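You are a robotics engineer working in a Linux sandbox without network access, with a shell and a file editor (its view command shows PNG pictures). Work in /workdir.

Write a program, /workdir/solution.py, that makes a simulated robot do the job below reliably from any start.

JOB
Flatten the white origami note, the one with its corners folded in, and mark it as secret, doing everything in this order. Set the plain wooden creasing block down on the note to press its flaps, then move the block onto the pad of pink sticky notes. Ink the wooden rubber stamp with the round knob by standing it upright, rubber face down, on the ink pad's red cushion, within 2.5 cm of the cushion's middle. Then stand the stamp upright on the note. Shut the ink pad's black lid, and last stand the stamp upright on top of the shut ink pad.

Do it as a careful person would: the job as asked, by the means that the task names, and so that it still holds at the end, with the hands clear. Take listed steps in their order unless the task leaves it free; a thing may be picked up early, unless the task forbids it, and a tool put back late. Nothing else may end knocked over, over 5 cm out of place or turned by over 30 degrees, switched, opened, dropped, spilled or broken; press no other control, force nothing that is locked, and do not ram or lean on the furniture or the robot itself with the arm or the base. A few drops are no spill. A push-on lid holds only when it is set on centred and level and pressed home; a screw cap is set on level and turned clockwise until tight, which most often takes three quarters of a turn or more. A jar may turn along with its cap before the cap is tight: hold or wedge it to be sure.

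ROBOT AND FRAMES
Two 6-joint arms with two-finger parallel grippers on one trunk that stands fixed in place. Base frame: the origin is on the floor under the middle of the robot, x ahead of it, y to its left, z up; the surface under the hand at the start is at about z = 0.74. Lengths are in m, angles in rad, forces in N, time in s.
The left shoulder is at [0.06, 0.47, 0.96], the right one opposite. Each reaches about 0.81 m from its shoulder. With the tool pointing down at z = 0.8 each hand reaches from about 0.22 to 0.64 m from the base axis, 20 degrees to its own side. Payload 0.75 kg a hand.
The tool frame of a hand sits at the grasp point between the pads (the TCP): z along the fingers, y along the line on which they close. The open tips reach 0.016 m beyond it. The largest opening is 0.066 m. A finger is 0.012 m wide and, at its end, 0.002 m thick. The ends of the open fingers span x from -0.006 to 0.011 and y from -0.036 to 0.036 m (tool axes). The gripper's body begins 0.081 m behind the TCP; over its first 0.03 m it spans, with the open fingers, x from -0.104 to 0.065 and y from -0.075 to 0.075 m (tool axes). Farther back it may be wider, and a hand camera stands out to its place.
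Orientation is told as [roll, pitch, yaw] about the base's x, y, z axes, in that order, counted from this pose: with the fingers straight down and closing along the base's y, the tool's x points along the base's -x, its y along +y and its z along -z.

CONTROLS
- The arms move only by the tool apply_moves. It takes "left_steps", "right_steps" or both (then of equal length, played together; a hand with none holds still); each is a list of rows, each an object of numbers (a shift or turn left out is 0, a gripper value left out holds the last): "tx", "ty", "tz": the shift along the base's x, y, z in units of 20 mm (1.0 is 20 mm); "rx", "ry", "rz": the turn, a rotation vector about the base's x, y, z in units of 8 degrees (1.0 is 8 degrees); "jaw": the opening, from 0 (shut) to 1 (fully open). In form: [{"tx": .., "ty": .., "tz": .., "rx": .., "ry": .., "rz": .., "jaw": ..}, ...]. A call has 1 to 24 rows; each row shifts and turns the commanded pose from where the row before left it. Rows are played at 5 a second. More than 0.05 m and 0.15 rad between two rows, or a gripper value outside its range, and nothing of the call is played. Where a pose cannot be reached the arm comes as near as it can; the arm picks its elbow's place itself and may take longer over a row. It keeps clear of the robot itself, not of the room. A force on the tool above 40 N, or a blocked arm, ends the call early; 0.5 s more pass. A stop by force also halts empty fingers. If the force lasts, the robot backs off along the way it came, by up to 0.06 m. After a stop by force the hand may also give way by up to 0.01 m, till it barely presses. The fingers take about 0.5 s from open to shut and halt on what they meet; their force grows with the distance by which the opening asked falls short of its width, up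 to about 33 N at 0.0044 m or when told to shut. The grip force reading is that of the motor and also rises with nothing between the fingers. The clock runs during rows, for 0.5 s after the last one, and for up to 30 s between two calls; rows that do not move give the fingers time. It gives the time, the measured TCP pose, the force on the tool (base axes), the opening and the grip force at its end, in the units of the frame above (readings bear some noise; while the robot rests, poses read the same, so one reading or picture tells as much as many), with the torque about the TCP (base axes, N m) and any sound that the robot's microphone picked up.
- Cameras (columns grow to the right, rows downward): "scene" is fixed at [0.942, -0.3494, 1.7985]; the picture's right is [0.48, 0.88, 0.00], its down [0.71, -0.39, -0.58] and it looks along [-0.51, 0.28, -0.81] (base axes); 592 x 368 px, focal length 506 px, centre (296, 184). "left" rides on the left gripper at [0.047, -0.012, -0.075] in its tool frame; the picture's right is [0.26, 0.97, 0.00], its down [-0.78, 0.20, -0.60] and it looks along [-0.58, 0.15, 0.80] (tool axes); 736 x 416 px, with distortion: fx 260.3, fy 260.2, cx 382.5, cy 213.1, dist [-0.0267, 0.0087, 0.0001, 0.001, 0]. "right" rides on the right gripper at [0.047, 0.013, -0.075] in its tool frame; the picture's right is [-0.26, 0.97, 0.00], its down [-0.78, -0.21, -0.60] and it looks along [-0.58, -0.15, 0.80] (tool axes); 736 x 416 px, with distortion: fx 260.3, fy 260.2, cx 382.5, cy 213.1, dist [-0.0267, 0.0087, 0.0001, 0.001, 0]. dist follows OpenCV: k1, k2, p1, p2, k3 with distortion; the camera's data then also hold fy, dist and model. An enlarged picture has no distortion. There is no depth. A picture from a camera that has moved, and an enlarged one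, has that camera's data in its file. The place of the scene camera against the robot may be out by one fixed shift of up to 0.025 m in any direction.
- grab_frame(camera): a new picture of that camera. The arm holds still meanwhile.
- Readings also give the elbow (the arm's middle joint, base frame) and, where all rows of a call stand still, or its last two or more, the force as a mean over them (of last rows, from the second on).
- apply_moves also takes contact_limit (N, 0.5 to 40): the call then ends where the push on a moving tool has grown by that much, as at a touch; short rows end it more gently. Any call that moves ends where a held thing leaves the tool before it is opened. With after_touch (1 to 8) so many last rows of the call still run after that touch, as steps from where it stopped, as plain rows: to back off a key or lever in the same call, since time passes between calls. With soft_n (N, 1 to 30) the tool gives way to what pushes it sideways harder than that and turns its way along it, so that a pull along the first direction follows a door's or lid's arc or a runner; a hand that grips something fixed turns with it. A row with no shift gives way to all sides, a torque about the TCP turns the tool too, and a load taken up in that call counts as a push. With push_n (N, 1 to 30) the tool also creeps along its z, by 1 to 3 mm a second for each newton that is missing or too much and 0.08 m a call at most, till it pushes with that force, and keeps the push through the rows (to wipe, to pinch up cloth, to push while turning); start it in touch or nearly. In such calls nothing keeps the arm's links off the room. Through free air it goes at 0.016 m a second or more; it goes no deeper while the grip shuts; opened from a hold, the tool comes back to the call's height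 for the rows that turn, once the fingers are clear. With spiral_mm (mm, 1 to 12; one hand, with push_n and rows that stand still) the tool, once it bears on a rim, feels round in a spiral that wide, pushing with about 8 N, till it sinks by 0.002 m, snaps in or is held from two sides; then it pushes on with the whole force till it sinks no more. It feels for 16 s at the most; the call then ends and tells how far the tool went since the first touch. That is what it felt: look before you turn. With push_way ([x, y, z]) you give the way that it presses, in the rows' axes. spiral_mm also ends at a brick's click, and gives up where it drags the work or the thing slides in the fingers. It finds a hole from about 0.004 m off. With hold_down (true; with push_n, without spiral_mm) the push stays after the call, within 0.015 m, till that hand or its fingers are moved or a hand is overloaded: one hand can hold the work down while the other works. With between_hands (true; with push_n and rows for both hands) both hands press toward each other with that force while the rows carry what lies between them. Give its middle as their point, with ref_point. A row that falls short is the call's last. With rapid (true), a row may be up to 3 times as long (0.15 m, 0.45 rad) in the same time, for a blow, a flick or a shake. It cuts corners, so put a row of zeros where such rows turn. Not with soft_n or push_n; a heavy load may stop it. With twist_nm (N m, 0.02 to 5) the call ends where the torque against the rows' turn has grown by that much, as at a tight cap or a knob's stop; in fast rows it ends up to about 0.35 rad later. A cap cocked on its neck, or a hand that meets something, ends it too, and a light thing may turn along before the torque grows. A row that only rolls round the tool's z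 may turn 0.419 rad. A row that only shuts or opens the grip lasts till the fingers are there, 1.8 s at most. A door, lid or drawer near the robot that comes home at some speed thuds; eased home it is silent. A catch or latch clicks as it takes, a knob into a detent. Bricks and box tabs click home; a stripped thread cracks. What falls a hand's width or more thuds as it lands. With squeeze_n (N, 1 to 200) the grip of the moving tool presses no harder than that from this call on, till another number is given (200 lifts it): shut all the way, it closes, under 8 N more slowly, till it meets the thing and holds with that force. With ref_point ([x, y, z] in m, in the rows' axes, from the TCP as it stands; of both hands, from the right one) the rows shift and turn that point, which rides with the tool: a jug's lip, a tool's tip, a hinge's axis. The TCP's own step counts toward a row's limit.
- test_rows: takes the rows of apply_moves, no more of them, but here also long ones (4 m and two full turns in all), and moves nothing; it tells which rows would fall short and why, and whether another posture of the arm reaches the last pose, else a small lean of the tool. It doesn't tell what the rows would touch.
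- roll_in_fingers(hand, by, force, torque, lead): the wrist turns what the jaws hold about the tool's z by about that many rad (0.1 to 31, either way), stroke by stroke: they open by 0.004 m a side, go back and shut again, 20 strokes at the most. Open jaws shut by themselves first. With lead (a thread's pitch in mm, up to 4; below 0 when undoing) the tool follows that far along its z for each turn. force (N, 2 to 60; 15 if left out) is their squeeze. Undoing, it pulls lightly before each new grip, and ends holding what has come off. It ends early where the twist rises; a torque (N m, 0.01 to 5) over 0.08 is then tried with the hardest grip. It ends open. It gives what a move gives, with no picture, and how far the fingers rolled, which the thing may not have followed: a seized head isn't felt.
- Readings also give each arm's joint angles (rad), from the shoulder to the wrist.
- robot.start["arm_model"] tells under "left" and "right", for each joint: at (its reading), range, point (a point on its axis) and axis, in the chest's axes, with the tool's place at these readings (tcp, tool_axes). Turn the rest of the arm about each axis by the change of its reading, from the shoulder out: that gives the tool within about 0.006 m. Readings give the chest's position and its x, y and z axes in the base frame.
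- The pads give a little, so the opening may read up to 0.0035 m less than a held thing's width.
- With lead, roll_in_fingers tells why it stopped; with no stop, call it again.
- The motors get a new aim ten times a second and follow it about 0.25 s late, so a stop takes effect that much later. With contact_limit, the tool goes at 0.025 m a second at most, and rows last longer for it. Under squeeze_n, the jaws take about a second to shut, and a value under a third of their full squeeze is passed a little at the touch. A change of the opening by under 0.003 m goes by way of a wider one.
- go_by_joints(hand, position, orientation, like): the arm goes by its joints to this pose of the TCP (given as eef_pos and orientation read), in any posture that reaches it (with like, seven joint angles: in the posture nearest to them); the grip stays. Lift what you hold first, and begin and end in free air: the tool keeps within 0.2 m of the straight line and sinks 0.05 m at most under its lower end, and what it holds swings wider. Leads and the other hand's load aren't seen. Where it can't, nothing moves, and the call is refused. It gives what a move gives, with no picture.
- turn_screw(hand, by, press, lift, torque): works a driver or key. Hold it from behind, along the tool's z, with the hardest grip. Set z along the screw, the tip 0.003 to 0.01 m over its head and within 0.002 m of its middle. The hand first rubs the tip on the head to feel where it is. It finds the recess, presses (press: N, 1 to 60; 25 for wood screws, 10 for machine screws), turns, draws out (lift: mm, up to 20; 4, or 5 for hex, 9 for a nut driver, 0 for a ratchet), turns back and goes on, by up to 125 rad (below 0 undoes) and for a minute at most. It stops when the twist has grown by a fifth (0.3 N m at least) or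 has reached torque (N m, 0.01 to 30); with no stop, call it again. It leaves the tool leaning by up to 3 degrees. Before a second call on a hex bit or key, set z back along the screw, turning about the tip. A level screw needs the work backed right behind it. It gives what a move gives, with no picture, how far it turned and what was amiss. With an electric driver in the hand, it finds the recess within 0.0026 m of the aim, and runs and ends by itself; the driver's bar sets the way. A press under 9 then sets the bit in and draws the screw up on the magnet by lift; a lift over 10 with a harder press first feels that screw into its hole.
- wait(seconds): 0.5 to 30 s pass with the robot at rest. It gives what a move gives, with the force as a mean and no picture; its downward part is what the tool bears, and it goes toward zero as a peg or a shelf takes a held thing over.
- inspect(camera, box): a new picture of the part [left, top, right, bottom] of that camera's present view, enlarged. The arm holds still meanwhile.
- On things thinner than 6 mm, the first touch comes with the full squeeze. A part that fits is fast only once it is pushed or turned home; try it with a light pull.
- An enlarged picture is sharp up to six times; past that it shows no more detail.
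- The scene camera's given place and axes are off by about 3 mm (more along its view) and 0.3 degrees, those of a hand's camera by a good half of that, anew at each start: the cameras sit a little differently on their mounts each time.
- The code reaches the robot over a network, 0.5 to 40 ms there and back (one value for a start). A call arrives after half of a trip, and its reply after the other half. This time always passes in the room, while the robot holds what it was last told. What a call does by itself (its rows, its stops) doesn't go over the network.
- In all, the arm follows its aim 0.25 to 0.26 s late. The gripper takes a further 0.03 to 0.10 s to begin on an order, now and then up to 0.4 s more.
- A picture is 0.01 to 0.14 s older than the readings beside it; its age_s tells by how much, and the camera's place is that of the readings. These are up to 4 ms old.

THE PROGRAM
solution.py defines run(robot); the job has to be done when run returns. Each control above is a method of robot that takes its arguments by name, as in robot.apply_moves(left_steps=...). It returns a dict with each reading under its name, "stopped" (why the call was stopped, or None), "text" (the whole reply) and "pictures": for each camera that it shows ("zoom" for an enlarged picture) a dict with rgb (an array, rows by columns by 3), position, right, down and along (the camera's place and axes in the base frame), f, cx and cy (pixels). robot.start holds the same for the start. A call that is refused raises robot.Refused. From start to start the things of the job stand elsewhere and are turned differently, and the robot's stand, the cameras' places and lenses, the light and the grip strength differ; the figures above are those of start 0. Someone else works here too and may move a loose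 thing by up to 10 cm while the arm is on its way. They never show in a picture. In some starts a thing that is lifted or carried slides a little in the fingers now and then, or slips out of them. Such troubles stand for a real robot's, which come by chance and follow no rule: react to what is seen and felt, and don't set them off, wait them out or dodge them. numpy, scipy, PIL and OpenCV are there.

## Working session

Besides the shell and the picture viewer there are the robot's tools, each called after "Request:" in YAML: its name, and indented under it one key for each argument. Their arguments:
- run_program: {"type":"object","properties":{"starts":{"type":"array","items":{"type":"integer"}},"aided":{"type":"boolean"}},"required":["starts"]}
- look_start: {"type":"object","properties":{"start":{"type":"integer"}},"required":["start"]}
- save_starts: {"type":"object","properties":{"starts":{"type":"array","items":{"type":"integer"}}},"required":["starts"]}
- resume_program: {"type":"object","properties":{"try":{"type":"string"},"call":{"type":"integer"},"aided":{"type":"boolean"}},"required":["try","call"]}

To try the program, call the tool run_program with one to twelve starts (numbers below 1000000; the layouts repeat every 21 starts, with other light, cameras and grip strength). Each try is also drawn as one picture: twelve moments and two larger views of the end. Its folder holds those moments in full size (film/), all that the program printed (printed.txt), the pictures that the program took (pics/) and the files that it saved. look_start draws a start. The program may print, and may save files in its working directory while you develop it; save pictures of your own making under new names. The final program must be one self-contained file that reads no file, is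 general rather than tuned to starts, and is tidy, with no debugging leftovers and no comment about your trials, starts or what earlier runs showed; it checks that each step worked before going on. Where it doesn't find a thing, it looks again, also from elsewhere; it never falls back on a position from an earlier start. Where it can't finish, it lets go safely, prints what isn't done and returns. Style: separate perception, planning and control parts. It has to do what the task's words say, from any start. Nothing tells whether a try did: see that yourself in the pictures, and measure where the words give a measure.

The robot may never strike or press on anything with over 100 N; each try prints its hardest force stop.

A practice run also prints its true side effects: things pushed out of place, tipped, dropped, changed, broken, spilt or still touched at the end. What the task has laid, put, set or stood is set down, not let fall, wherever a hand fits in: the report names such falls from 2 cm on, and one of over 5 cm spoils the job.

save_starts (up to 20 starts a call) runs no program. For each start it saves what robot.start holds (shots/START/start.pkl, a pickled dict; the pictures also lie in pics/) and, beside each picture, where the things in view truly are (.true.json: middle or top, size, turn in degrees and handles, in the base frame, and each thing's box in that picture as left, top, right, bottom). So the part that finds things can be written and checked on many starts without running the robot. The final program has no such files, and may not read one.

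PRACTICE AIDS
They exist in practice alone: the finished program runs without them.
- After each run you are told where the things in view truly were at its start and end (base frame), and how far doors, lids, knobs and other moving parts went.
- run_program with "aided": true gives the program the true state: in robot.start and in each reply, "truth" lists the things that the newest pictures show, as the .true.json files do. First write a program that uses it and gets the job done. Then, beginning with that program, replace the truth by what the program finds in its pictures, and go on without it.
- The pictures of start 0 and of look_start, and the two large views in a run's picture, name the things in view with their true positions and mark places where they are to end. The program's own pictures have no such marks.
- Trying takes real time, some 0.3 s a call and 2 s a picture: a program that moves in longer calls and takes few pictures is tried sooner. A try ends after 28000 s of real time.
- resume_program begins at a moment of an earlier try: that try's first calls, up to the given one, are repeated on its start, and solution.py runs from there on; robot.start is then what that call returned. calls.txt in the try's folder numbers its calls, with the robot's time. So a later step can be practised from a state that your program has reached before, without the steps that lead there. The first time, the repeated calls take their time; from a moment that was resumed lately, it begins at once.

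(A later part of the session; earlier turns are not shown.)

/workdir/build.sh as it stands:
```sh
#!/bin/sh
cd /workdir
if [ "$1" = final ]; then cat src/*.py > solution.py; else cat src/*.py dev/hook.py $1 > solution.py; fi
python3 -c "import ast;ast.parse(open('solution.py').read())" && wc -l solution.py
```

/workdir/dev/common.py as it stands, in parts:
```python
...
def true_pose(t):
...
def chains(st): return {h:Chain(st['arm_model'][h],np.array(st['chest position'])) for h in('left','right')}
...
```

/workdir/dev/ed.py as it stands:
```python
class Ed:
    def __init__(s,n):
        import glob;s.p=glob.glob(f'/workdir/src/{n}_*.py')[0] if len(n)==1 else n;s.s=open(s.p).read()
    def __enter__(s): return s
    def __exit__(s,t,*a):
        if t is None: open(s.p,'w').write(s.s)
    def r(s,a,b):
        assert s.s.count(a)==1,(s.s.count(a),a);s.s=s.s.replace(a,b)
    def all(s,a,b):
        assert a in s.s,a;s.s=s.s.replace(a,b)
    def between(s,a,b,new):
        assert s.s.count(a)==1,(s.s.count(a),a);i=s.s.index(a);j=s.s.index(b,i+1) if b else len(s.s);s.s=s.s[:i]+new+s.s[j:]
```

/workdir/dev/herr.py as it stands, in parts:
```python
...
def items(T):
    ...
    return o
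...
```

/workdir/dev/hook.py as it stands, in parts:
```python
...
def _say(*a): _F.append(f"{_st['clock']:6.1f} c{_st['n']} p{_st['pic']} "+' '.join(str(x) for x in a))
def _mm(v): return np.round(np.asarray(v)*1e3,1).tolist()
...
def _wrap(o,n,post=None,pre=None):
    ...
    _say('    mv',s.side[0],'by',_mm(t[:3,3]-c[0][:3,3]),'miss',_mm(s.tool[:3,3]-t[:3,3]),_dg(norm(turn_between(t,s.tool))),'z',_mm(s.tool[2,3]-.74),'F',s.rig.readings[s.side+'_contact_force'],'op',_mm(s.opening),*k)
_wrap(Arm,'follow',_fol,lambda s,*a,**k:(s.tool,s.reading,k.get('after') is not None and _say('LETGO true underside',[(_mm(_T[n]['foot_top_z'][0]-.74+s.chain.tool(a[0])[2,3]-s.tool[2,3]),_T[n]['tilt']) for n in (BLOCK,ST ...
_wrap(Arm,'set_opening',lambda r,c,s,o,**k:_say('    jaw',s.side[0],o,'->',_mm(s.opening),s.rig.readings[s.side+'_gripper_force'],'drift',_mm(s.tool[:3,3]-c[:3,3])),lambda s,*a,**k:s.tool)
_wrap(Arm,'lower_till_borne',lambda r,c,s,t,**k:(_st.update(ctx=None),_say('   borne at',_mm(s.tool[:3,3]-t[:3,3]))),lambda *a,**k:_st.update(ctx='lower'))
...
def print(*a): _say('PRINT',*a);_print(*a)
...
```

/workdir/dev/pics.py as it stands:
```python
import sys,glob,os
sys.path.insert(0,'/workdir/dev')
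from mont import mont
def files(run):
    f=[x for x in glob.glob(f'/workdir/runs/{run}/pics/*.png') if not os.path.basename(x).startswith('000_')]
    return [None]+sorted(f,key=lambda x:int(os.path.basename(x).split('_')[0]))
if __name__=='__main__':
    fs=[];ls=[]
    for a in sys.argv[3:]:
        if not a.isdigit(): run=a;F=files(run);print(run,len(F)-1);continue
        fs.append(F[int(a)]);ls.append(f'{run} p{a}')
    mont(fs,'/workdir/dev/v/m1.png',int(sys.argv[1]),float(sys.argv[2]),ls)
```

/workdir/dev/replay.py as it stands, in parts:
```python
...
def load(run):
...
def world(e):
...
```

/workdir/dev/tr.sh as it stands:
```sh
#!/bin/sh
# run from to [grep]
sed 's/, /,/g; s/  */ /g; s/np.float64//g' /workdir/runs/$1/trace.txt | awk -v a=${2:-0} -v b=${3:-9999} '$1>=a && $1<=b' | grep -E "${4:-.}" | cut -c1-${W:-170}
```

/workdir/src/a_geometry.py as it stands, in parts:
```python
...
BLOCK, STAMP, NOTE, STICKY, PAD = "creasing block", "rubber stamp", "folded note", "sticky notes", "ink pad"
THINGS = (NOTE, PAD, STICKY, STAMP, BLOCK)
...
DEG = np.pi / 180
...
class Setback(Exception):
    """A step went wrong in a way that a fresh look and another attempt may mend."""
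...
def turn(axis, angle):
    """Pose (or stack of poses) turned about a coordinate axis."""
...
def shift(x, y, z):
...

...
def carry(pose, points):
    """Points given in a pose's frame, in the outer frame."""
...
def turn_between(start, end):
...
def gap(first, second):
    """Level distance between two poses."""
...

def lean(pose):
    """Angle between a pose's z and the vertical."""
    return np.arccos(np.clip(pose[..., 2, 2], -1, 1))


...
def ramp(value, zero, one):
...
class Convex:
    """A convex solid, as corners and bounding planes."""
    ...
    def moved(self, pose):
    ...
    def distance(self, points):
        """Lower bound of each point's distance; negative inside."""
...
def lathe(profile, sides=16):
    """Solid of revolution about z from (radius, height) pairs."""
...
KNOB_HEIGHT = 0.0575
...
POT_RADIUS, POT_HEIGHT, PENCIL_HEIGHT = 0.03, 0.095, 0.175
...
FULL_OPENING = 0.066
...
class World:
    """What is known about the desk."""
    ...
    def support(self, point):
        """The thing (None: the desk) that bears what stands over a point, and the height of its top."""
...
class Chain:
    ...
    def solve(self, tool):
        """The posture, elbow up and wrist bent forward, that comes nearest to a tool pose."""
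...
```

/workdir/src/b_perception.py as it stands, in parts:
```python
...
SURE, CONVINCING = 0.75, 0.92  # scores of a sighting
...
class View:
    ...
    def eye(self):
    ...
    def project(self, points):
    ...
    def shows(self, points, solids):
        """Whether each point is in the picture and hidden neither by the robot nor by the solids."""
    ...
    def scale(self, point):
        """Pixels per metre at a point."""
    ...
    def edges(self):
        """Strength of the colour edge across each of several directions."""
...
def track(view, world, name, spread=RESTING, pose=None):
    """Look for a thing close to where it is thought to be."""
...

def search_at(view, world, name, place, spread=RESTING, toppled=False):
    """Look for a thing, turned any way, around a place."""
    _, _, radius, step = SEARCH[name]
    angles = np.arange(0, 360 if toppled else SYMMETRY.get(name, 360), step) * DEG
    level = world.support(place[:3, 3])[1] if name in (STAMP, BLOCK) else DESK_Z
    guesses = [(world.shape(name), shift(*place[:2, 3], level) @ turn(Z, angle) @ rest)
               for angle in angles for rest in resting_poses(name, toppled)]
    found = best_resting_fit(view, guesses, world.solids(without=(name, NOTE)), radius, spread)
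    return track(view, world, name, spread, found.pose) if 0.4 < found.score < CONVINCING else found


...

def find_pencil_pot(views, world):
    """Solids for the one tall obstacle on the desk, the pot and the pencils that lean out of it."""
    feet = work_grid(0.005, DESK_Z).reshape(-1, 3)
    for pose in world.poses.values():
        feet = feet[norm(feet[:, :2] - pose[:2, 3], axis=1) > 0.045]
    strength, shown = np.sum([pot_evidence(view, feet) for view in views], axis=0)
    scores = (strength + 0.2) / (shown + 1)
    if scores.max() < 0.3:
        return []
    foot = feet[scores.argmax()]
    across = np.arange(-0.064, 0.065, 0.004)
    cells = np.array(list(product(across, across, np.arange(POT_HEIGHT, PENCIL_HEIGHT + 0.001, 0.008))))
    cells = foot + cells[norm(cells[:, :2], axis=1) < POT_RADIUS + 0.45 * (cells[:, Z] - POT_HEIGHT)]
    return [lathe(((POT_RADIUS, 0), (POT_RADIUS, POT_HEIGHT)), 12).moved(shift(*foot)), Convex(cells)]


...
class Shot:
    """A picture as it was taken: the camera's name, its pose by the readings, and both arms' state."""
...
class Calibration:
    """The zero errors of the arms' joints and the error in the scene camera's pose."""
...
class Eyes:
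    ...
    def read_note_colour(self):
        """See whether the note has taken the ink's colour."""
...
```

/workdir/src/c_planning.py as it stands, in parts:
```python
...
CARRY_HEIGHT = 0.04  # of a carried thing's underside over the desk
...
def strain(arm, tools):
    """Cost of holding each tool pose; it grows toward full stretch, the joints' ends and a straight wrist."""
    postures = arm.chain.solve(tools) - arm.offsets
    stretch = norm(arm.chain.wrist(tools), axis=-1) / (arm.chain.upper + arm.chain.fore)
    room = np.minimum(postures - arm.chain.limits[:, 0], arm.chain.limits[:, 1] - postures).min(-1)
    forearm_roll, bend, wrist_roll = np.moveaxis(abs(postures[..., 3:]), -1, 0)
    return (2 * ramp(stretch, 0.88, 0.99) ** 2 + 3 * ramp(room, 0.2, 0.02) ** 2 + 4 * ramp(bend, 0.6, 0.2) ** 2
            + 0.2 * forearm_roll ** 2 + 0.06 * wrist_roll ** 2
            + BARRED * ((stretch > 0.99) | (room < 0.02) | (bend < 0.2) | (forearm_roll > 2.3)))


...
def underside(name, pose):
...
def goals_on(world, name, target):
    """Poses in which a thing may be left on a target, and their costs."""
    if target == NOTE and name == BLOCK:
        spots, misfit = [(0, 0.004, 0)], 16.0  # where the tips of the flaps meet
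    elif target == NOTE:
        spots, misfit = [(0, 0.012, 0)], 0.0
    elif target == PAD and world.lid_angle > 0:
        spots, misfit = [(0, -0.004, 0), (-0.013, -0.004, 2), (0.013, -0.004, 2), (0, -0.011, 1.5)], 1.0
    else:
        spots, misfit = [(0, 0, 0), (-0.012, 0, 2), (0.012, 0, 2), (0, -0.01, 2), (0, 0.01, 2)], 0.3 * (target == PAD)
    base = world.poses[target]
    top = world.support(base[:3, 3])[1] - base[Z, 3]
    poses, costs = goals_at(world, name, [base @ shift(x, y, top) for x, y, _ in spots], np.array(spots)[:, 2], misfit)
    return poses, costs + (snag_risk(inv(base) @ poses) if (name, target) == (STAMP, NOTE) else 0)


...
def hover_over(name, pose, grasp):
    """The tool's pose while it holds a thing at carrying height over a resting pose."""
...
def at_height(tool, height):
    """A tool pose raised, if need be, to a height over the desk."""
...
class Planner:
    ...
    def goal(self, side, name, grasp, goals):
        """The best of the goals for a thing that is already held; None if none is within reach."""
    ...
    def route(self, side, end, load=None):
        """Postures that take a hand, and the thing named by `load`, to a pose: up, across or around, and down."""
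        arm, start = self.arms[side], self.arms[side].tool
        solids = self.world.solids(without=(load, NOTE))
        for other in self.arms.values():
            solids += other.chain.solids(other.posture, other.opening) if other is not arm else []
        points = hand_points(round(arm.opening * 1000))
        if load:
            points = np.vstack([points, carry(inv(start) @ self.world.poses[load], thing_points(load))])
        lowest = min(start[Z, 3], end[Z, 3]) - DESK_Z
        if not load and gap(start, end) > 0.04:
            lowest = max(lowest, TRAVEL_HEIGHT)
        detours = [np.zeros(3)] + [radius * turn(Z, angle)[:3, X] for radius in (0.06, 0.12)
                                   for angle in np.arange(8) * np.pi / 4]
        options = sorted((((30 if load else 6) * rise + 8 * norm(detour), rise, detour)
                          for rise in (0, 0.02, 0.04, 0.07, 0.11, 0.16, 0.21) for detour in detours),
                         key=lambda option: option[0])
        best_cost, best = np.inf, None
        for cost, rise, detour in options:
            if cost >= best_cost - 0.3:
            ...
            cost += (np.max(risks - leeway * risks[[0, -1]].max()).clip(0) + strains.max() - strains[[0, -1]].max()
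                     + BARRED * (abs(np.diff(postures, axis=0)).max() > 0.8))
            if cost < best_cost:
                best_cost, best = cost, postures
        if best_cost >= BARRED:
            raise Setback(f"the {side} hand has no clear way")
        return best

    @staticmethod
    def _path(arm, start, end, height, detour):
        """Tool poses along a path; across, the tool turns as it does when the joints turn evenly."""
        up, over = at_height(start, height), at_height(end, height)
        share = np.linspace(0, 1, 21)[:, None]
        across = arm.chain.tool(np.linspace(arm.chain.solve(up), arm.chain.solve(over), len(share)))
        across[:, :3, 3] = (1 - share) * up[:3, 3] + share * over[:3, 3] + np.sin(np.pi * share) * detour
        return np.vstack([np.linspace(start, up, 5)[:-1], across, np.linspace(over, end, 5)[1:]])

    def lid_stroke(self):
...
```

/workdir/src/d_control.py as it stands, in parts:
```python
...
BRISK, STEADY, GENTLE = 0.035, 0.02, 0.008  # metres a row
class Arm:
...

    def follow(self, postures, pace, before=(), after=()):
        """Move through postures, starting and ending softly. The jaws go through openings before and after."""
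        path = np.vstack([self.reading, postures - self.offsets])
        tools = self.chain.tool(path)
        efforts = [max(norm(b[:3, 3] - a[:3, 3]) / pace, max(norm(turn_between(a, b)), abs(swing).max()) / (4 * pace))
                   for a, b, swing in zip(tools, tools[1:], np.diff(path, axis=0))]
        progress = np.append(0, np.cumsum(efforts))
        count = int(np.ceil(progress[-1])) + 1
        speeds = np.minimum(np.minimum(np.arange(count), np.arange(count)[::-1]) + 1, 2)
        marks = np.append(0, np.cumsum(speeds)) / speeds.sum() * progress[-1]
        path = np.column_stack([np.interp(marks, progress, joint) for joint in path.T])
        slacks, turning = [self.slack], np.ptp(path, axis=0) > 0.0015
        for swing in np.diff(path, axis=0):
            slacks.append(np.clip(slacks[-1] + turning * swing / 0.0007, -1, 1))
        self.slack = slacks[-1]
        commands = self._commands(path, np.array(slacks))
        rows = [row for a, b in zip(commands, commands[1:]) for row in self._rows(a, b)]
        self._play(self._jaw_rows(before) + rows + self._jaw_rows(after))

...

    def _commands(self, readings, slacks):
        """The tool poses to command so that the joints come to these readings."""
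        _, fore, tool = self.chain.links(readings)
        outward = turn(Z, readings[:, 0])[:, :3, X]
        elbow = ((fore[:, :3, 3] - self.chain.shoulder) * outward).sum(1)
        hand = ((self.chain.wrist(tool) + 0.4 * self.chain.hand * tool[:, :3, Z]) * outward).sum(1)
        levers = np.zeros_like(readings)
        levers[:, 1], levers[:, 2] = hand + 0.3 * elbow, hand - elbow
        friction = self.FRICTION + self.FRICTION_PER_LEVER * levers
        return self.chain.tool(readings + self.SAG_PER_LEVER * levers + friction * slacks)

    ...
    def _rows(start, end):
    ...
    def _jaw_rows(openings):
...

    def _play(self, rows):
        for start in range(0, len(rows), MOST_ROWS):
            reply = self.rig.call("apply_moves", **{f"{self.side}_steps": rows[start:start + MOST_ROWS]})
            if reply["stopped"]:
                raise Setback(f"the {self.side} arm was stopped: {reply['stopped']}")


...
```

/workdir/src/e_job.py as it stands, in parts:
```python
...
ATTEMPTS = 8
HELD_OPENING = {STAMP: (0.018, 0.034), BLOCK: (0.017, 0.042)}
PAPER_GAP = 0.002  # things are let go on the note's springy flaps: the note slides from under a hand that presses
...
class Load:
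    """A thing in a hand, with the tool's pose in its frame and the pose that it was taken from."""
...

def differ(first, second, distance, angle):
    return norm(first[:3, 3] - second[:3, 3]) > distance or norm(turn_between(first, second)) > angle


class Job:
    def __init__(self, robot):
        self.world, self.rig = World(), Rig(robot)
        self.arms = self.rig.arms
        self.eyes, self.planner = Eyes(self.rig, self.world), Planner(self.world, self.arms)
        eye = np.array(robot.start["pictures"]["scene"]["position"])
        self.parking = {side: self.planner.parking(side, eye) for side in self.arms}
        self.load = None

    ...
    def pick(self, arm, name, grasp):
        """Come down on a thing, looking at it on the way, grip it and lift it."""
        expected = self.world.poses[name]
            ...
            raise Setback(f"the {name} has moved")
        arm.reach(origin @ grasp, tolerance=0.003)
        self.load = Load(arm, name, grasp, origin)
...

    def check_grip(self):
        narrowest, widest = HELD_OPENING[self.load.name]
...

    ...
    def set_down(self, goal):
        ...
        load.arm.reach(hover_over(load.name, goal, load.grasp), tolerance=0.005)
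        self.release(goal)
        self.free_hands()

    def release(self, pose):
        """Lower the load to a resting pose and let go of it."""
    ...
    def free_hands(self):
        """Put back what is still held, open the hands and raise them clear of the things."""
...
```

View /workdir/dev/v/m1.png

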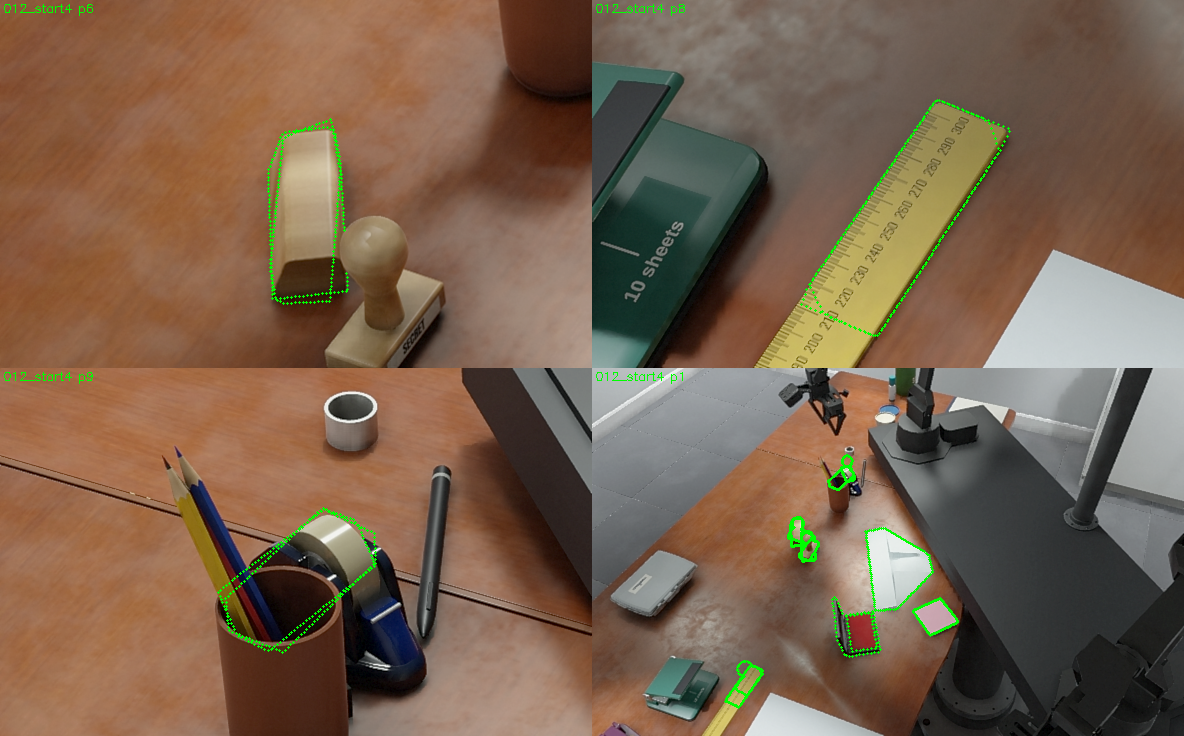

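```bash
cd /workdir; cat > /tmp/e1.py <<'E'
from ed import Ed
with Ed('b') as e:
    e.r('''def search_at(''','''def runs_on(view, pose):
    """Whether what looks like the block goes on beyond one of its ends, as a ruler does."""
    patch = np.array(list(product((-0.01, 0, 0.01), (-0.005, 0, 0.005), (0.012,))))
    pixels = view.project(carry(pose, [patch + [x, 0, 0] for x in (0, -0.07, 0.07)])).astype(np.float32)
    shades = np.log(np.median(cv2.remap(view.smooth, pixels, None, cv2.INTER_LINEAR), axis=1) + 12)
    return norm(shades[1:] - shades[0], axis=1).min() < 0.12


def search_at(''')
    e.r('''    return track(view, world, name, spread, found.pose) if 0.4 < found.score < CONVINCING else found
''','''    if 0.4 < found.score < CONVINCING:
        found = track(view, world, name, spread, found.pose)
    return replace(found, support=0.75 * found.support) if name == BLOCK and runs_on(view, found.pose) else found
''')
    e.r('''def find_pencil_pot(''','''def seen_through(view, cells):
    """Whether the view shows nothing but plain background at each cell and close around it."""
    width = 2 * int(0.008 * view.scale(cells.mean(0))) + 1
    busy = cv2.dilate(view.edges.max(0), cv2.getStructuringElement(cv2.MORPH_ELLIPSE, (width, width)))
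    column, row = np.clip(np.round(view.project(cells)), 0, view.size - 1).astype(int).T
    return view.shows(cells, []) & (busy[row, column] < 0.5)


def find_pencil_pot(''')
    e.r('''    return [lathe(((POT_RADIUS, 0), (POT_RADIUS, POT_HEIGHT)), 12).moved(shift(*foot)), Convex(cells)]''','''    cells = cells[~np.any([seen_through(view, cells) for view in views], axis=0)]
    pot = lathe(((POT_RADIUS, 0), (POT_RADIUS, POT_HEIGHT)), 12).moved(shift(*foot))
    return [pot, Convex(np.vstack([cells, foot + 0.3 * (pot.corners - foot) + [0, 0, 0.06]]))]''')
with Ed('c') as e:
    e.r('[(0, 0.012, 0)]','[(0, -0.002, 0), (0, -0.012, 0.7), (0, -0.022, 2)]')
    e.r('2 * ramp(stretch, 0.88, 0.99) ** 2','2 * ramp(stretch, 0.88, 0.97) ** 2 + 30 * ramp(stretch, 0.96, 0.99) ** 2\n           ')
    e.r('''        if not load and gap(start, end) > 0.04:
''','''        if load:
            lowest = max(lowest, start[Z, 3] - underside(load, self.world.poses[load]) + CARRY_HEIGHT - 0.005)
        elif gap(start, end) > 0.04:
''')
with Ed('d') as e:
    e.between('    def follow(','    def _commands','''    def follow(self, postures, pace):
        self._play(self._rows_through(postures, pace))

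    def move(self, tool, pace=GENTLE):
        self.follow(self.chain.solve(tool), pace)

    def reach(self, tool, pace=GENTLE, tolerance=0.003):
        """Go straight to a pose nearby and correct what is left over."""
        for _ in range(4):
            if not differ(self.tool, tool, tolerance, 1.5 * DEG):
                break
            self.move(tool, pace)

    def lower_till_borne(self, tool, step=0.003):
        """Come down on a pose in small steps till the hand no longer follows, then take the pressure off."""
        self.reach(shift(0, 0, 3 * step) @ tool)
        self.move(shift(0, 0, -2 * step) @ self.tool)
        surplus = 0.0
        for _ in range(10):
            height = self.tool[Z, 3]
            self.move(shift(0, 0, -step) @ self.tool)
            sunk = height - self.tool[Z, 3]
            surplus = surplus + step - sunk if sunk < 0.75 * step else 0.0
            if sunk < 0.5 * step and surplus > (0.004 if height < tool[Z, 3] + step else 0.007):
                return self._play(self._rows(np.eye(4), shift(0, 0, surplus)))
        raise Setback(f"nothing bears the {self.side} hand")

    def dab(self, tool):
        """Dip to a pose and come back at once."""
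        back = self.posture
        dip = self.chain.solve(tool)
        self._play(self._rows_through(dip, STEADY) + self._rows_through(back, STEADY, start=dip))

    def set_opening(self, opening, rows=5):
        self._play(self._jaw_rows(opening, rows) + [{"tz": 0.0}])

    def grip_rising(self):
        """Shut the jaws while the hand begins to rise, so that they do not wedge the thing downward."""
        rows = self._rows_through(self.chain.solve(shift(0, 0, 0.006) @ self.tool), 0.0025)
        self._play([{**row, "jaw": 0.0} for row in rows])

    def let_go_at(self, tool, opening):
        """Come down on a pose and open the jaws on arriving, so that the hand never bears on what lies there."""
        self.reach(shift(0, 0, 0.01) @ tool)
        self._play(self._rows_through(self.chain.solve(tool), GENTLE) + self._jaw_rows(opening, 4))

    def _rows_through(self, postures, pace, start=None):
        """Rows that lead through postures, starting and ending softly."""
        path = np.vstack([self.posture if start is None else start, postures]) - self.offsets
        tools = self.chain.tool(path)
        efforts = [max(norm(b[:3, 3] - a[:3, 3]) / pace, max(norm(turn_between(a, b)), abs(swing).max()) / (4 * pace))
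                   for a, b, swing in zip(tools, tools[1:], np.diff(path, axis=0))]
        progress = np.append(0, np.cumsum(efforts))
        count = int(np.ceil(progress[-1])) + 1
        speeds = np.minimum(np.minimum(np.arange(count), np.arange(count)[::-1]) + 1, 2)
        marks = np.append(0, np.cumsum(speeds)) / speeds.sum() * progress[-1]
        path = np.column_stack([np.interp(marks, progress, joint) for joint in path.T])
        slacks, turning = [self.slack], np.ptp(path, axis=0) > 0.0015
        for swing in np.diff(path, axis=0):
            slacks.append(np.clip(slacks[-1] + turning * swing / 0.0007, -1, 1))
        self.slack = slacks[-1]
        commands = self._commands(path, np.array(slacks))
        return [row for a, b in zip(commands, commands[1:]) for row in self._rows(a, b)]

''')
    e.between('    @staticmethod\n    def _jaw_rows','    def _play','''    def _jaw_rows(self, opening, count):
        return [{"jaw": float(min(width / FULL_OPENING, 1))} for width in np.linspace(self.opening, opening, count + 1)[1:]]

''')
    e.r('''            if reply["stopped"]:
''','''            if reply["stopped"]:
                self.slack = -np.sign(self.SAG_PER_LEVER)  # a stop drops the command's lead, so the arm sags
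''')
with Ed('a') as e:
    e.r('''def lean(pose)''','''def differ(first, second, distance, angle):
    return norm(first[:3, 3] - second[:3, 3]) > distance or norm(turn_between(first, second)) > angle


def lean(pose)''')
with Ed('e') as e:
    e.between('def differ(','class Job','')
    e.between('        arm.reach(origin @ grasp, tolerance=0.003)','    def check_grip','''        arm.reach(origin @ grasp)
        arm.set_opening(HELD_OPENING[name][1], rows=3)
        self.load = Load(arm, name, grasp, origin)
        arm.grip_rising()
        lifted = hover_over(name, origin, grasp)
        arm.move(at_height(lifted, KNOB_HEIGHT + CARRY_HEIGHT) if name == STAMP else lifted)

''')
    e.r('(0.017, 0.042)','(0.017, 0.039)')
    e.r('''        self.release(goal)
        self.free_hands()
''','''        if load.name == STAMP and self.world.support(goal[:3, 3])[0] == NOTE:
            self.imprint(goal)
        self.release(goal)
        self.free_hands()

    def imprint(self, goal):
        """Press the stamp briefly on the note, a little deeper each time, till the ink shows."""
        arm, tool = self.load.arm, goal @ self.load.grasp
        for depth in np.arange(0.001, 0.015, 0.003):
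            if self.world.note_colour == "inked":
                break
            arm.reach(shift(0, 0, 0.01 + PAPER_GAP) @ tool, tolerance=0.004)
            arm.dab(shift(0, 0, -depth) @ tool)
            self.eyes.read_note_colour()
''')
with Ed('dev/hook.py') as e:
    e.between("_wrap(Arm,'follow'","_wrap(Arm,'set_opening'","""_wrap(Arm,'follow',_fol,lambda s,*a,**k:(s.tool,s.reading))
def _under(s,t): return [(_mm(_T[n]['foot_top_z'][0]-.74+t[2,3]-s.tool[2,3]),_T[n]['tilt']) for n in (BLOCK,STAMP) if n in _T and norm(s.tool[:3,3]-_T[n]['centre'])<.04]
_wrap(Arm,'let_go_at',None,lambda s,t,o:_say('LETGO true underside',_under(s,t)))
_wrap(Arm,'dab',None,lambda s,t:_say('DAB true underside',_under(s,t)))
_wrap(Arm,'grip_rising',lambda r,c,s:_say('GRIP',_mm(s.opening)))
""")
E
PYTHONPATH=dev python3 /tmp/e1.py; ./build.sh; cd dev; cat > t_pot.py <<'E'
from replay import *
def calib(run):
    D,shots,view=load(run);C=chains(D['start']);cal=Calibration(C);cal.doubt=.008
    l=[x for x in open(f'/workdir/runs/{run}/trace.txt') if ' CAL ' in x][0];pid=int(l.split()[2][1:])
    import re
    o=eval(re.findall(r"\{'left': \[.*?\]\}",l)[0]);cal.offsets={h:np.radians(v) for h,v in o.items()}
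    cal.scene_error=np.array(eval(re.findall(r"\]\} (\[.*?\])",l)[0]))/1000
    def sh(i):
        s=shots[i];return Shot(s['camera'],view(dict(id=i,pose=s['read_pose'],parts=[])),s['read_pose'],s['postures'],s['openings'])
    return D,shots,cal,pid,sh
if __name__=='__main__':
  for run in sys.argv[1:]:
    D,shots,cal,pid,sh=calib(run);T=shots[pid]['truth'];V=[cal.view(sh(i)) for i in [1]+list(range(pid-5,pid+1))]
    w=World({n:true_pose(T[n]) for n in THINGS});r=find_pencil_pot(V,w);c=np.array(T['pencil pot']['centre'])
    tips=[np.r_[c[:2]+np.array(d)*f,.74+z] for d in((.019,-.008),(.013,-.013),(.007,-.019)) for f,z in((1.0,.095),(2,.13),(2.8,.165))]
    k=r[1].corners-np.r_[c[:2],.74]
    print(run,(r[0].middle-c)[:2]*1e3,'extent',[int(1e3*(k@turn(Z,a*np.pi/4)[:3,0]).max()) for a in range(8)],'top',int(k[:,2].max()*1e3),'pencil out',np.round(r[1].distance(np.array(tips))*1e3))
E
python3 t_pot.py 011_start0 011_start3 011_start6 012_start4 010_start7 007_start2 005_start5
```

```text
1804 solution.py
011_start0 [-3. -6.] extent [61, 47, 54, 62, 66, 68, 69, 67] top 175 pencil out [ -5.  -3.  -2. -10.  -9. -10. -10.  -7.  -7.]
011_start3 [2. 4.] extent [66, 69, 68, 66, 61, 60, 59, 63] top 175 pencil out [-7. -3. -2. -7. -6. -7. -4. -1. -1.]
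011_start6 [2. 4.] extent [66, 57, 68, 66, 61, 60, 59, 63] top 175 pencil out [-7. -3. -2. -7. -6. -7. -4. -1. -0.]
012_start4 [-8. -1.] extent [56, 50, 63, 70, 71, 71, 64, 60] top 175 pencil out [-1.  3.  4. -4. -2. -4. -4. -1. -1.]
010_start7 [2. 0.] extent [66, 66, 64, 63, 61, 63, 59, 66] top 175 pencil out [ -9.  -4.  -4. -10.  -9. -10.  -8.  -4.  -2.]
007_start2 [2. 4.] extent [66, 63, 68, 66, 61, 60, 59, 63] top 175 pencil out [-7. -3. -2. -7. -6. -7. -4. -1. -1.]
005_start5 [2. 5.] extent [66, 70, 69, 67, 61, 60, 59, 62] top 175 pencil out [-6. -2. -2. -7. -5. -7. -4. -0.  0.]
```

Request:
run_program:
  starts: [0,4,1]
  aided: true

```text
start 0: the program ran to its end; ended at 275 s after 236 calls; force stops 0; side effects: none; picture: runs/013_start0/film.png
truly, at the start (base frame, m): creasing block middle [0.469, -0.259, 0.752], turned 123.0 degrees; folded note middle [0.319, -0.135, 0.744], its own corners [[0.331, -0.103, 0.761], [0.314, -0.169, 0.76], [0.292, -0.272, 0.752], [0.362, -0.002, 0.751]], 58% lying open; sticky notes middle [0.4, 0.11, 0.745], turned 53.0 degrees; rubber stamp middle [0.525, -0.189, 0.777], turned -135.0 degrees; ink pad middle [0.53, 0.068, 0.746], turned -11.0 degrees; ink pad lid middle [0.54, 0.117, 0.784], turned to 100.1 degrees (shut 0.0, open 178.0); pencil middle [0.402, -0.417, 0.827], turned -134.0 degrees; colored pencil middle [0.396, -0.422, 0.826], turned -135.0 degrees; colored pencil middle [0.39, -0.428, 0.827], turned -136.0 degrees; pencil pot middle [0.383, -0.409, 0.788], turned -135.0 degrees; eraser middle [0.354, -0.443, 0.749], turned -79.0 degrees; tape spool middle [0.333, -0.491, 0.784], turned -65.0 degrees; tape roll middle [0.332, -0.487, 0.783], turned -65.0 degrees; tape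 dispenser middle [0.333, -0.49, 0.768], turned -65.0 degrees; pen cap middle [0.286, -0.486, 0.745], turned 157.0 degrees; letter sheet middle [0.668, 0.287, 0.74], its own corners [[0.637, 0.46, 0.74], [0.492, 0.3, 0.74], [0.7, 0.113, 0.74], [0.844, 0.273, 0.74]], 100% lying open
truly, at the end (base frame, m): creasing block middle [0.4, 0.11, 0.762], turned -128.0 degrees; folded note middle [0.319, -0.135, 0.744], its own corners [[0.331, -0.103, 0.761], [0.315, -0.169, 0.76], [0.295, -0.273, 0.751], [0.359, -0.001, 0.751]], 58% lying open; sticky notes middle [0.4, 0.111, 0.745], turned 53.0 degrees; rubber stamp middle [0.532, 0.065, 0.794], turned 168.0 degrees; ink pad middle [0.531, 0.067, 0.746], turned -11.0 degrees; ink pad lid middle [0.531, 0.067, 0.755], turned to -0.0 degrees (shut 0.0, open 178.0); colored pencil middle [0.39, -0.428, 0.827], turned -136.0 degrees; colored pencil middle [0.396, -0.422, 0.826], turned -135.0 degrees; pencil middle [0.402, -0.417, 0.827], turned -134.0 degrees; pencil pot middle [0.383, -0.409, 0.788], turned -135.0 degrees; tape spool middle [0.333, -0.491, 0.784], turned -65.0 degrees; tape roll middle [0.332, -0.487, 0.783], turned -65.0 degrees; eraser middle [0.354, -0.443, 0.749], turned -79.0 degrees; tape dispenser middle [0.333, -0.49, 0.768], turned -65.0 degrees; pen cap middle [0.286, -0.486, 0.745], turned 157.0 degrees; black pen middle [0.263, -0.54, 0.745], turned 157.0 degrees
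truly, parts that move: ink pad lid turns from 0 (shut) to 178 (open) degrees: 100.1 at the start, -0 to 100.2 on the way, -0 at the end; crayon case lid turns from 0 (shut) to 115 (open) degrees: -0 at the start, -0 to -0 on the way, -0 at the end; hole punch lever turns from 0 (shut) to 27 (open) degrees: -0 at the start, -0 to -0 on the way, -0 at the end
Trying again, as the creasing block has moved.
Trying again, as the creasing block has moved.

start 4: the program ran to its end; ended at 120 s after 41 calls; force stops 0; side effects: none; picture: runs/013_start4/film.png
truly, at the start (base frame, m): creasing block middle [0.495, -0.304, 0.752], turned 77.0 degrees; folded note middle [0.283, -0.1, 0.744], its own corners [[0.296, -0.067, 0.761], [0.279, -0.134, 0.76], [0.257, -0.237, 0.752], [0.327, 0.033, 0.751]], 58% lying open; sticky notes middle [0.25, 0.095, 0.745], turned 8.0 degrees; rubber stamp middle [0.478, -0.222, 0.777], turned -135.0 degrees; ink pad middle [0.432, 0.074, 0.746], turned -102.0 degrees; ink pad lid middle [0.481, 0.064, 0.784], turned to 100.1 degrees (shut 0.0, open 178.0); pencil middle [0.367, -0.381, 0.827], turned -134.0 degrees; colored pencil middle [0.361, -0.387, 0.826], turned -135.0 degrees; colored pencil middle [0.355, -0.393, 0.827], turned -136.0 degrees; pencil pot middle [0.348, -0.374, 0.788], turned -135.0 degrees; tape spool middle [0.298, -0.455, 0.784], turned -65.0 degrees; tape roll middle [0.296, -0.451, 0.783], turned -65.0 degrees; tape dispenser middle [0.297, -0.455, 0.768], turned -65.0 degrees; black pen middle [0.228, -0.504, 0.745], turned 157.0 degrees
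truly, at the end (base frame, m): creasing block middle [0.495, -0.304, 0.752], turned 77.0 degrees; folded note middle [0.283, -0.1, 0.744], its own corners [[0.296, -0.067, 0.761], [0.279, -0.134, 0.76], [0.257, -0.237, 0.752], [0.327, 0.033, 0.751]], 58% lying open; sticky notes middle [0.25, 0.095, 0.745], turned 8.0 degrees; rubber stamp middle [0.478, -0.222, 0.777], turned -135.0 degrees; ink pad middle [0.432, 0.074, 0.746], turned -102.0 degrees; ink pad lid middle [0.481, 0.064, 0.784], turned to 100.1 degrees (shut 0.0, open 178.0); colored pencil middle [0.355, -0.393, 0.827], turned -136.0 degrees; colored pencil middle [0.361, -0.387, 0.826], turned -135.0 degrees; pencil middle [0.367, -0.381, 0.827], turned -134.0 degrees; pencil pot middle [0.348, -0.374, 0.788], turned -135.0 degrees; tape spool middle [0.298, -0.455, 0.784], turned -65.0 degrees; tape roll middle [0.296, -0.451, 0.783], turned -65.0 degrees; tape dispenser middle [0.297, -0.455, 0.768], turned -65.0 degrees; eraser middle [0.319, -0.407, 0.749], turned -79.0 degrees; pen cap middle [0.251, -0.45, 0.745], turned 157.0 degrees; black pen middle [0.228, -0.504, 0.745], turned 157.0 degrees
truly, parts that move: ink pad lid turns from 0 (shut) to 178 (open) degrees: 100.1 at the start, 100.1 to 100.1 on the way, 100.1 at the end; crayon case lid turns from 0 (shut) to 115 (open) degrees: -0 at the start, -0 to -0 on the way, -0 at the end
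Trying again, as no hand can take the creasing block to the folded note.
Trying again, as no hand can take the creasing block to the folded note.
Trying again, as no hand can take the creasing block to the folded note.
Trying again, as no hand can take the creasing block to the folded note.
Trying again, as no hand can take the creasing block to the folded note.
Trying again, as no hand can take the creasing block to the folded note.
Trying again, as no hand can take the creasing block to the folded note.
Trying again, as no hand can take the creasing block to the folded note.
Stopped, as too many attempts went wrong. Not done: set the block on the note; move the block on to the sticky notes; ink the stamp; stand the stamp on the note; shut the ink pad; stand the stamp on the shut ink pad; check that all has stayed in place.

start 1: the program ran to its end; ended at 143 s after 48 calls; force stops 0; side effects: none; picture: runs/013_start1/film.png
truly, at the start (base frame, m): creasing block middle [0.308, -0.312, 0.752], turned 49.0 degrees; folded note middle [0.283, -0.1, 0.744], its own corners [[0.296, -0.067, 0.761], [0.279, -0.134, 0.76], [0.257, -0.237, 0.752], [0.327, 0.033, 0.751]], 58% lying open; sticky notes middle [0.248, 0.105, 0.745], turned 120.0 degrees; rubber stamp middle [0.511, -0.199, 0.777], turned -135.0 degrees; ink pad middle [0.535, -0.032, 0.746], turned -60.0 degrees; ink pad lid middle [0.578, -0.007, 0.784], turned to 100.1 degrees (shut 0.0, open 178.0); pencil middle [0.367, -0.381, 0.827], turned -134.0 degrees; colored pencil middle [0.361, -0.387, 0.826], turned -135.0 degrees; colored pencil middle [0.355, -0.393, 0.827], turned -136.0 degrees; pencil pot middle [0.348, -0.374, 0.788], turned -135.0 degrees; eraser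 middle [0.319, -0.407, 0.749], turned -79.0 degrees; tape spool middle [0.298, -0.455, 0.784], turned -65.0 degrees; tape roll middle [0.296, -0.451, 0.783], turned -65.0 degrees; tape dispenser middle [0.297, -0.455, 0.768], turned -65.0 degrees; pen cap middle [0.251, -0.45, 0.745], turned 157.0 degrees; black pen middle [0.228, -0.504, 0.745], turned 157.0 degrees
truly, at the end (base frame, m): creasing block middle [0.308, -0.312, 0.752], turned 49.0 degrees; folded note middle [0.283, -0.1, 0.744], its own corners [[0.296, -0.067, 0.761], [0.279, -0.134, 0.76], [0.257, -0.237, 0.752], [0.327, 0.033, 0.751]], 58% lying open; sticky notes middle [0.248, 0.105, 0.745], turned 120.0 degrees; rubber stamp middle [0.511, -0.199, 0.777], turned -135.0 degrees; ink pad middle [0.535, -0.032, 0.746], turned -60.0 degrees; ink pad lid middle [0.578, -0.007, 0.784], turned to 100.1 degrees (shut 0.0, open 178.0); colored pencil middle [0.355, -0.393, 0.827], turned -136.0 degrees; colored pencil middle [0.361, -0.387, 0.826], turned -135.0 degrees; pencil middle [0.367, -0.381, 0.827], turned -134.0 degrees; pencil pot middle [0.348, -0.374, 0.788], turned -135.0 degrees; tape spool middle [0.298, -0.455, 0.784], turned -65.0 degrees; tape roll middle [0.296, -0.451, 0.783], turned -65.0 degrees; eraser middle [0.319, -0.407, 0.749], turned -79.0 degrees; tape dispenser middle [0.297, -0.455, 0.768], turned -65.0 degrees; pen cap middle [0.251, -0.45, 0.745], turned 157.0 degrees; black pen middle [0.228, -0.504, 0.745], turned 157.0 degrees
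truly, parts that move: ink pad lid turns from 0 (shut) to 178 (open) degrees: 100.1 at the start, 100.1 to 100.1 on the way, 100.1 at the end; crayon case lid turns from 0 (shut) to 115 (open) degrees: -0 at the start, -0 to -0 on the way, -0 at the end
Trying again, as no hand can take the creasing block to the folded note.
Trying again, as no hand can take the creasing block to the folded note.
Trying again, as no hand can take the creasing block to the folded note.
Trying again, as no hand can take the creasing block to the folded note.
Trying again, as no hand can take the creasing block to the folded note.
Trying again, as no hand can take the creasing block to the folded note.
Trying again, as no hand can take the creasing block to the folded note.
Trying again, as no hand can take the creasing block to the folded note.
Stopped, as too many attempts went wrong. Not done: set the block on the note; move the block on to the sticky notes; ink the stamp; stand the stamp on the note; shut the ink pad; stand the stamp on the shut ink pad; check that all has stayed in place.
```

```bash
cd /workdir; dev/tr.sh 013_start0 0 999 'MOVED|EVENT|LETGO|DAB|GRIP|PLAN|PRINT'; grep -B4 PRINT runs/013_start0/trace.txt | grep -v ' mv ' | cut -c1-140; dev/tr.sh 013_start4 0 40 'block.*err'; W=500 dev/tr.sh 013_start1 0 80 'block.*err|CAL|POT'
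```

```text
 30.3 c22 p13 PLAN creasing block -> folded note right cost 0.6 tilt 20 side 0 
 50.1 c29 p18 PRINT Trying again,as the creasing block has moved.
 52.9 c31 p19 PLAN creasing block -> folded note right cost 3.6 tilt 90 side 90 
 58.8 c36 p23 PRINT Trying again,as the creasing block has moved.
 58.8 c37 p24 PLAN creasing block -> folded note right cost 3.2 tilt 30 side -0 
 72.8 c46 p27 GRIP 27.1
 79.8 c53 p31 LETGO true underside [(0.4,5)]
 88.3 c62 p35 PLAN creasing block -> sticky notes right cost 1.8 tilt 30 side 0 
 106.6 c71 p38 GRIP 30.6
 131.5 c95 p48 PLAN rubber stamp -> ink pad right cost 3.1 tilt 41 side -12 
 144.8 c105 p51 GRIP 25.1
 170.5 c133 p61 PLAN rubber stamp -> folded note left cost 3.0 tilt 32 side 12 
 190.7 c145 p64 GRIP 23.8
 200.0 c155 p70 DAB true underside [(0.7,1)]
 202.4 c158 p71 DAB true underside [(-1.1,0)]
 203.7 c160 p72 DAB true underside [(-5.6,1)]
 205.3 c162 p73 DAB true underside [(-7.2,1)]
 207.2 c164 p74 LETGO true underside [(3.6,0)]
 210.9 c166 p74 MOVED folded note [-2.0,1.0] apply_moves
 230.3 c184 p81 EVENT [('heard','thud')] None
 236.3 c193 p85 PLAN rubber stamp -> ink pad left cost 1.1 tilt 30 side 0 
 250.2 c204 p88 GRIP 23.3
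  50.1 c28 p17    track (17, 'sceneZ') block 0.00 (s0.17 f0.02 v0.22) err [55.8, 89.9, -0.0] yaw 11 lean 0/0   UNSURE
  50.1 c29 p18    search_at (18, 'sceneZ') block 0.77 (s0.75 f0.55 v0.41) err [102.7, 125.5, -0.0] yaw 102 lean 0/0   
  50.1 c29 p18    search_at (18, 'sceneZ') block 0.97 (s0.94 f0.71 v0.50) err [115.8, 114.9, 17.0] yaw -60 lean 90/0 T  
  50.1 c29 p18    track (15, 'right') block 0.80 (s0.78 f0.56 v0.46) err [130.2, 132.8, 18.1] yaw -61 lean 90/0   
  50.1 c29 p18 PRINT Trying again, as the creasing block has moved.
--
  58.8 c33 p20    track (20, 'right') block 0.42 (s0.40 f0.40 v0.59) err [132.5, 132.5, 17.1] yaw -62 lean 90/0   UNSURE
  58.8 c35 p22    track (22, 'sceneZ') block 0.25 (s0.50 f0.20 v0.46) err [134.6, 133.2, 17.0] yaw -58 lean 90/0   UNSURE
  58.8 c36 p23    search_at (23, 'sceneZ') block 1.04 (s0.96 f0.75 v0.99) err [-6.2, -3.6, -0.0] yaw 1 lean 0/0   
  58.8 c36 p23    track (20, 'right') block 0.00 (s0.00 f0.00 v0.00) err [-6.2, -3.6, 0.0] yaw 1 lean 0/0   UNSURE
  58.8 c36 p23 PRINT Trying again, as the creasing block has moved.
 5.5 c8 p6 search_at (6,'sceneZ') block 0.90 (s0.83 f0.70 v0.99) err [223.3,413.8,0.0] yaw -31 lean 0/0 
 5.5 c8 p6 search_at (6,'sceneZ') block 0.94 (s0.87 f0.72 v0.99) err [216.0,421.1,24.0] yaw -0 lean 180/0 T 
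 5.5 c9 p7 search_at (7,'sceneZ') block 0.86 (s0.80 f0.64 v0.91) err [1.1,-5.7,-0.0] yaw 1 lean 0/0 
 5.5 c9 p7 search_at (7,'sceneZ') block 0.78 (s0.72 f0.67 v0.99) err [-10.2,2.8,17.0] yaw 125 lean 90/0 T 
 5.5 c10 p8 search_at (8,'sceneZ') block 0.87 (s0.81 f0.64 v0.91) err [1.0,-5.6,-0.0] yaw 1 lean 0/0 
 5.5 c10 p8 search_at (8,'sceneZ') block 0.76 (s0.70 f0.67 v0.99) err [-10.3,2.4,17.0] yaw 125 lean 90/0 T 
 5.5 c11 p9 search_at (9,'sceneZ') block 0.61 (s0.57 f0.40 v0.99) err [-188.8,-189.9,-0.0] yaw 143 lean 0/0 UNSURE
 5.5 c11 p9 search_at (9,'sceneZ') block 0.60 (s0.55 f0.42 v0.99) err [-192.7,-183.8,15.8] yaw -29 lean 113/0 T UNSURE
 4.8 c13 p11 search_at (11,'sceneZ') block 0.54 (s0.49 f0.56 v0.99) err [393.0,399.8,-0.0] yaw -3 lean 0/0 UNSURE
 4.8 c13 p11 search_at (11,'sceneZ') block 0.85 (s0.76 f0.91 v0.99) err [391.5,400.6,15.8] yaw -2 lean 113/0 T 
 4.8 c14 p12 search_at (12,'sceneZ') block 0.58 (s0.52 f0.63 v0.99) err [393.3,399.3,-0.0] yaw 177 lean 0/0 UNSURE
 4.8 c14 p12 search_at (12,'sceneZ') block 0.84 (s0.75 f0.91 v0.99) err [391.5,400.6,15.8] yaw -2 lean 113/0 T 
 4.8 c15 p13 search_at (13,'sceneZ') block 0.61 (s0.64 f0.28 v0.99) err [-11.7,-139.8,0.0] yaw 59 lean 0/0 UNSURE
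 4.8 c15 p13 search_at (13,'sceneZ') block 0.66 (s0.67 f0.29 v0.99) err [-15.9,-141.7,24.0] yaw -0 lean 180/0 T UNSURE
 4.8 c16 p14 search_at (14,'sceneZ') block 0.67 (s0.63 f0.46 v0.99) err [-2.7,-8.1,-0.0] yaw -4 lean 0/0 UNSURE
 4.8 c16 p14 search_at (14,'sceneZ') block 0.60 (s0.55 f0.52 v0.99) err [3.2,-14.1,17.0] yaw -1 lean 90/0 T UNSURE
 32.5 c29 p20 CAL {'left': (0.7646742698763106),'right': (0.7518729415097191)} {'left': [-1.3,0.1,0.5,1.9,-1.9,2.0],'right': [-0.9,0.2,-0.3,1.0,0.6,1.1]} [6.6,4.8,-17.0,13.1,0.6,-3.5] 7s ['err [1.7,3.0,-0.0] yaw -1 lean 0/None','err [3.2,1.0,-0.0] yaw -0 lean 0/0','err [2.4,0.1,-0.0] yaw 0 lean 0/0','err [409.1,428.3,15.8] yaw -1 lean 113/0']
 32.5 c29 p20 POT [2.0,4.0]
```

```bash
cd /workdir/dev; python3 replay.py 3 0.8 013_start0 15 17 18 013_start1 11 14 1 ; dev=.; ../dev/tr.sh 013_start0 30 51 | cut -c1-150; ../dev/tr.sh 013_start1 0 6 stamp
```

```text
 30.3 c20 p11 mv r by [58.2,-164.8,-1.1] miss [-0.2,-2.7,0.3] 0.4 z 230.3 F [11.2,11.3,2.1] op 66.0
 30.3 c21 p12 CAL {'left': (0.8509611270412033),'right': (0.8763267421841651)} {'left': [-1.3,0.7,-0.4,2.8,1.2,2.6],'right': [0.2,0.5,0.3,-1.2,0.7,-0.
 30.3 c21 p12 POT [-3.0,-6.0]
 30.3 c22 p13 PLAN creasing block -> folded note right cost 0.6 tilt 20 side 0 
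 48.4 c23 p13 mv r by [155.1,-49.2,-105.9] miss [-1.7,-0.9,-2.1] 0.5 z 117.9 F [-14.6,-4.2,2.3] op 66.0
 48.4 c24 p14 track (14,'right') block 1.03 (s0.96 f0.74 v0.99) err [-6.6,-2.8,-0.8] yaw -0 lean 0/0 
 50.1 c25 p14 mv r by [-5.1,11.1,-59.6] miss [1.0,0.9,-0.3] 0.3 z 58.0 F [4.4,0.4,4.9] op 66.0
 50.1 c26 p15 track (15,'right') block 0.01 (s0.33 f0.08 v0.94) err [35.1,33.5,-0.5] yaw -16 lean 0/0 UNSURE
 50.1 c28 p17 track (17,'sceneZ') block 0.00 (s0.17 f0.02 v0.22) err [55.8,89.9,-0.0] yaw 11 lean 0/0 UNSURE
 50.1 c29 p18 search_at (18,'sceneZ') block 0.77 (s0.75 f0.55 v0.41) err [102.7,125.5,-0.0] yaw 102 lean 0/0 
 50.1 c29 p18 search_at (18,'sceneZ') block 0.97 (s0.94 f0.71 v0.50) err [115.8,114.9,17.0] yaw -60 lean 90/0 T 
 50.1 c29 p18 track (15,'right') block 0.80 (s0.78 f0.56 v0.46) err [130.2,132.8,18.1] yaw -61 lean 90/0 
 50.1 c29 p18 PRINT Trying again,as the creasing block has moved.
 4.8 c12 p10 search_at (10,'sceneZ') stamp 0.95 (s0.90 f0.58 v0.99) err [-9.0,-12.7,-0.0] yaw 2 lean 0/0 
 4.8 c12 p10 search_at (10,'sceneZ') stamp 0.56 (s0.51 f0.54 v0.99) err [3.9,11.3,34.7] yaw 9 lean 110/0 T UNSURE
```

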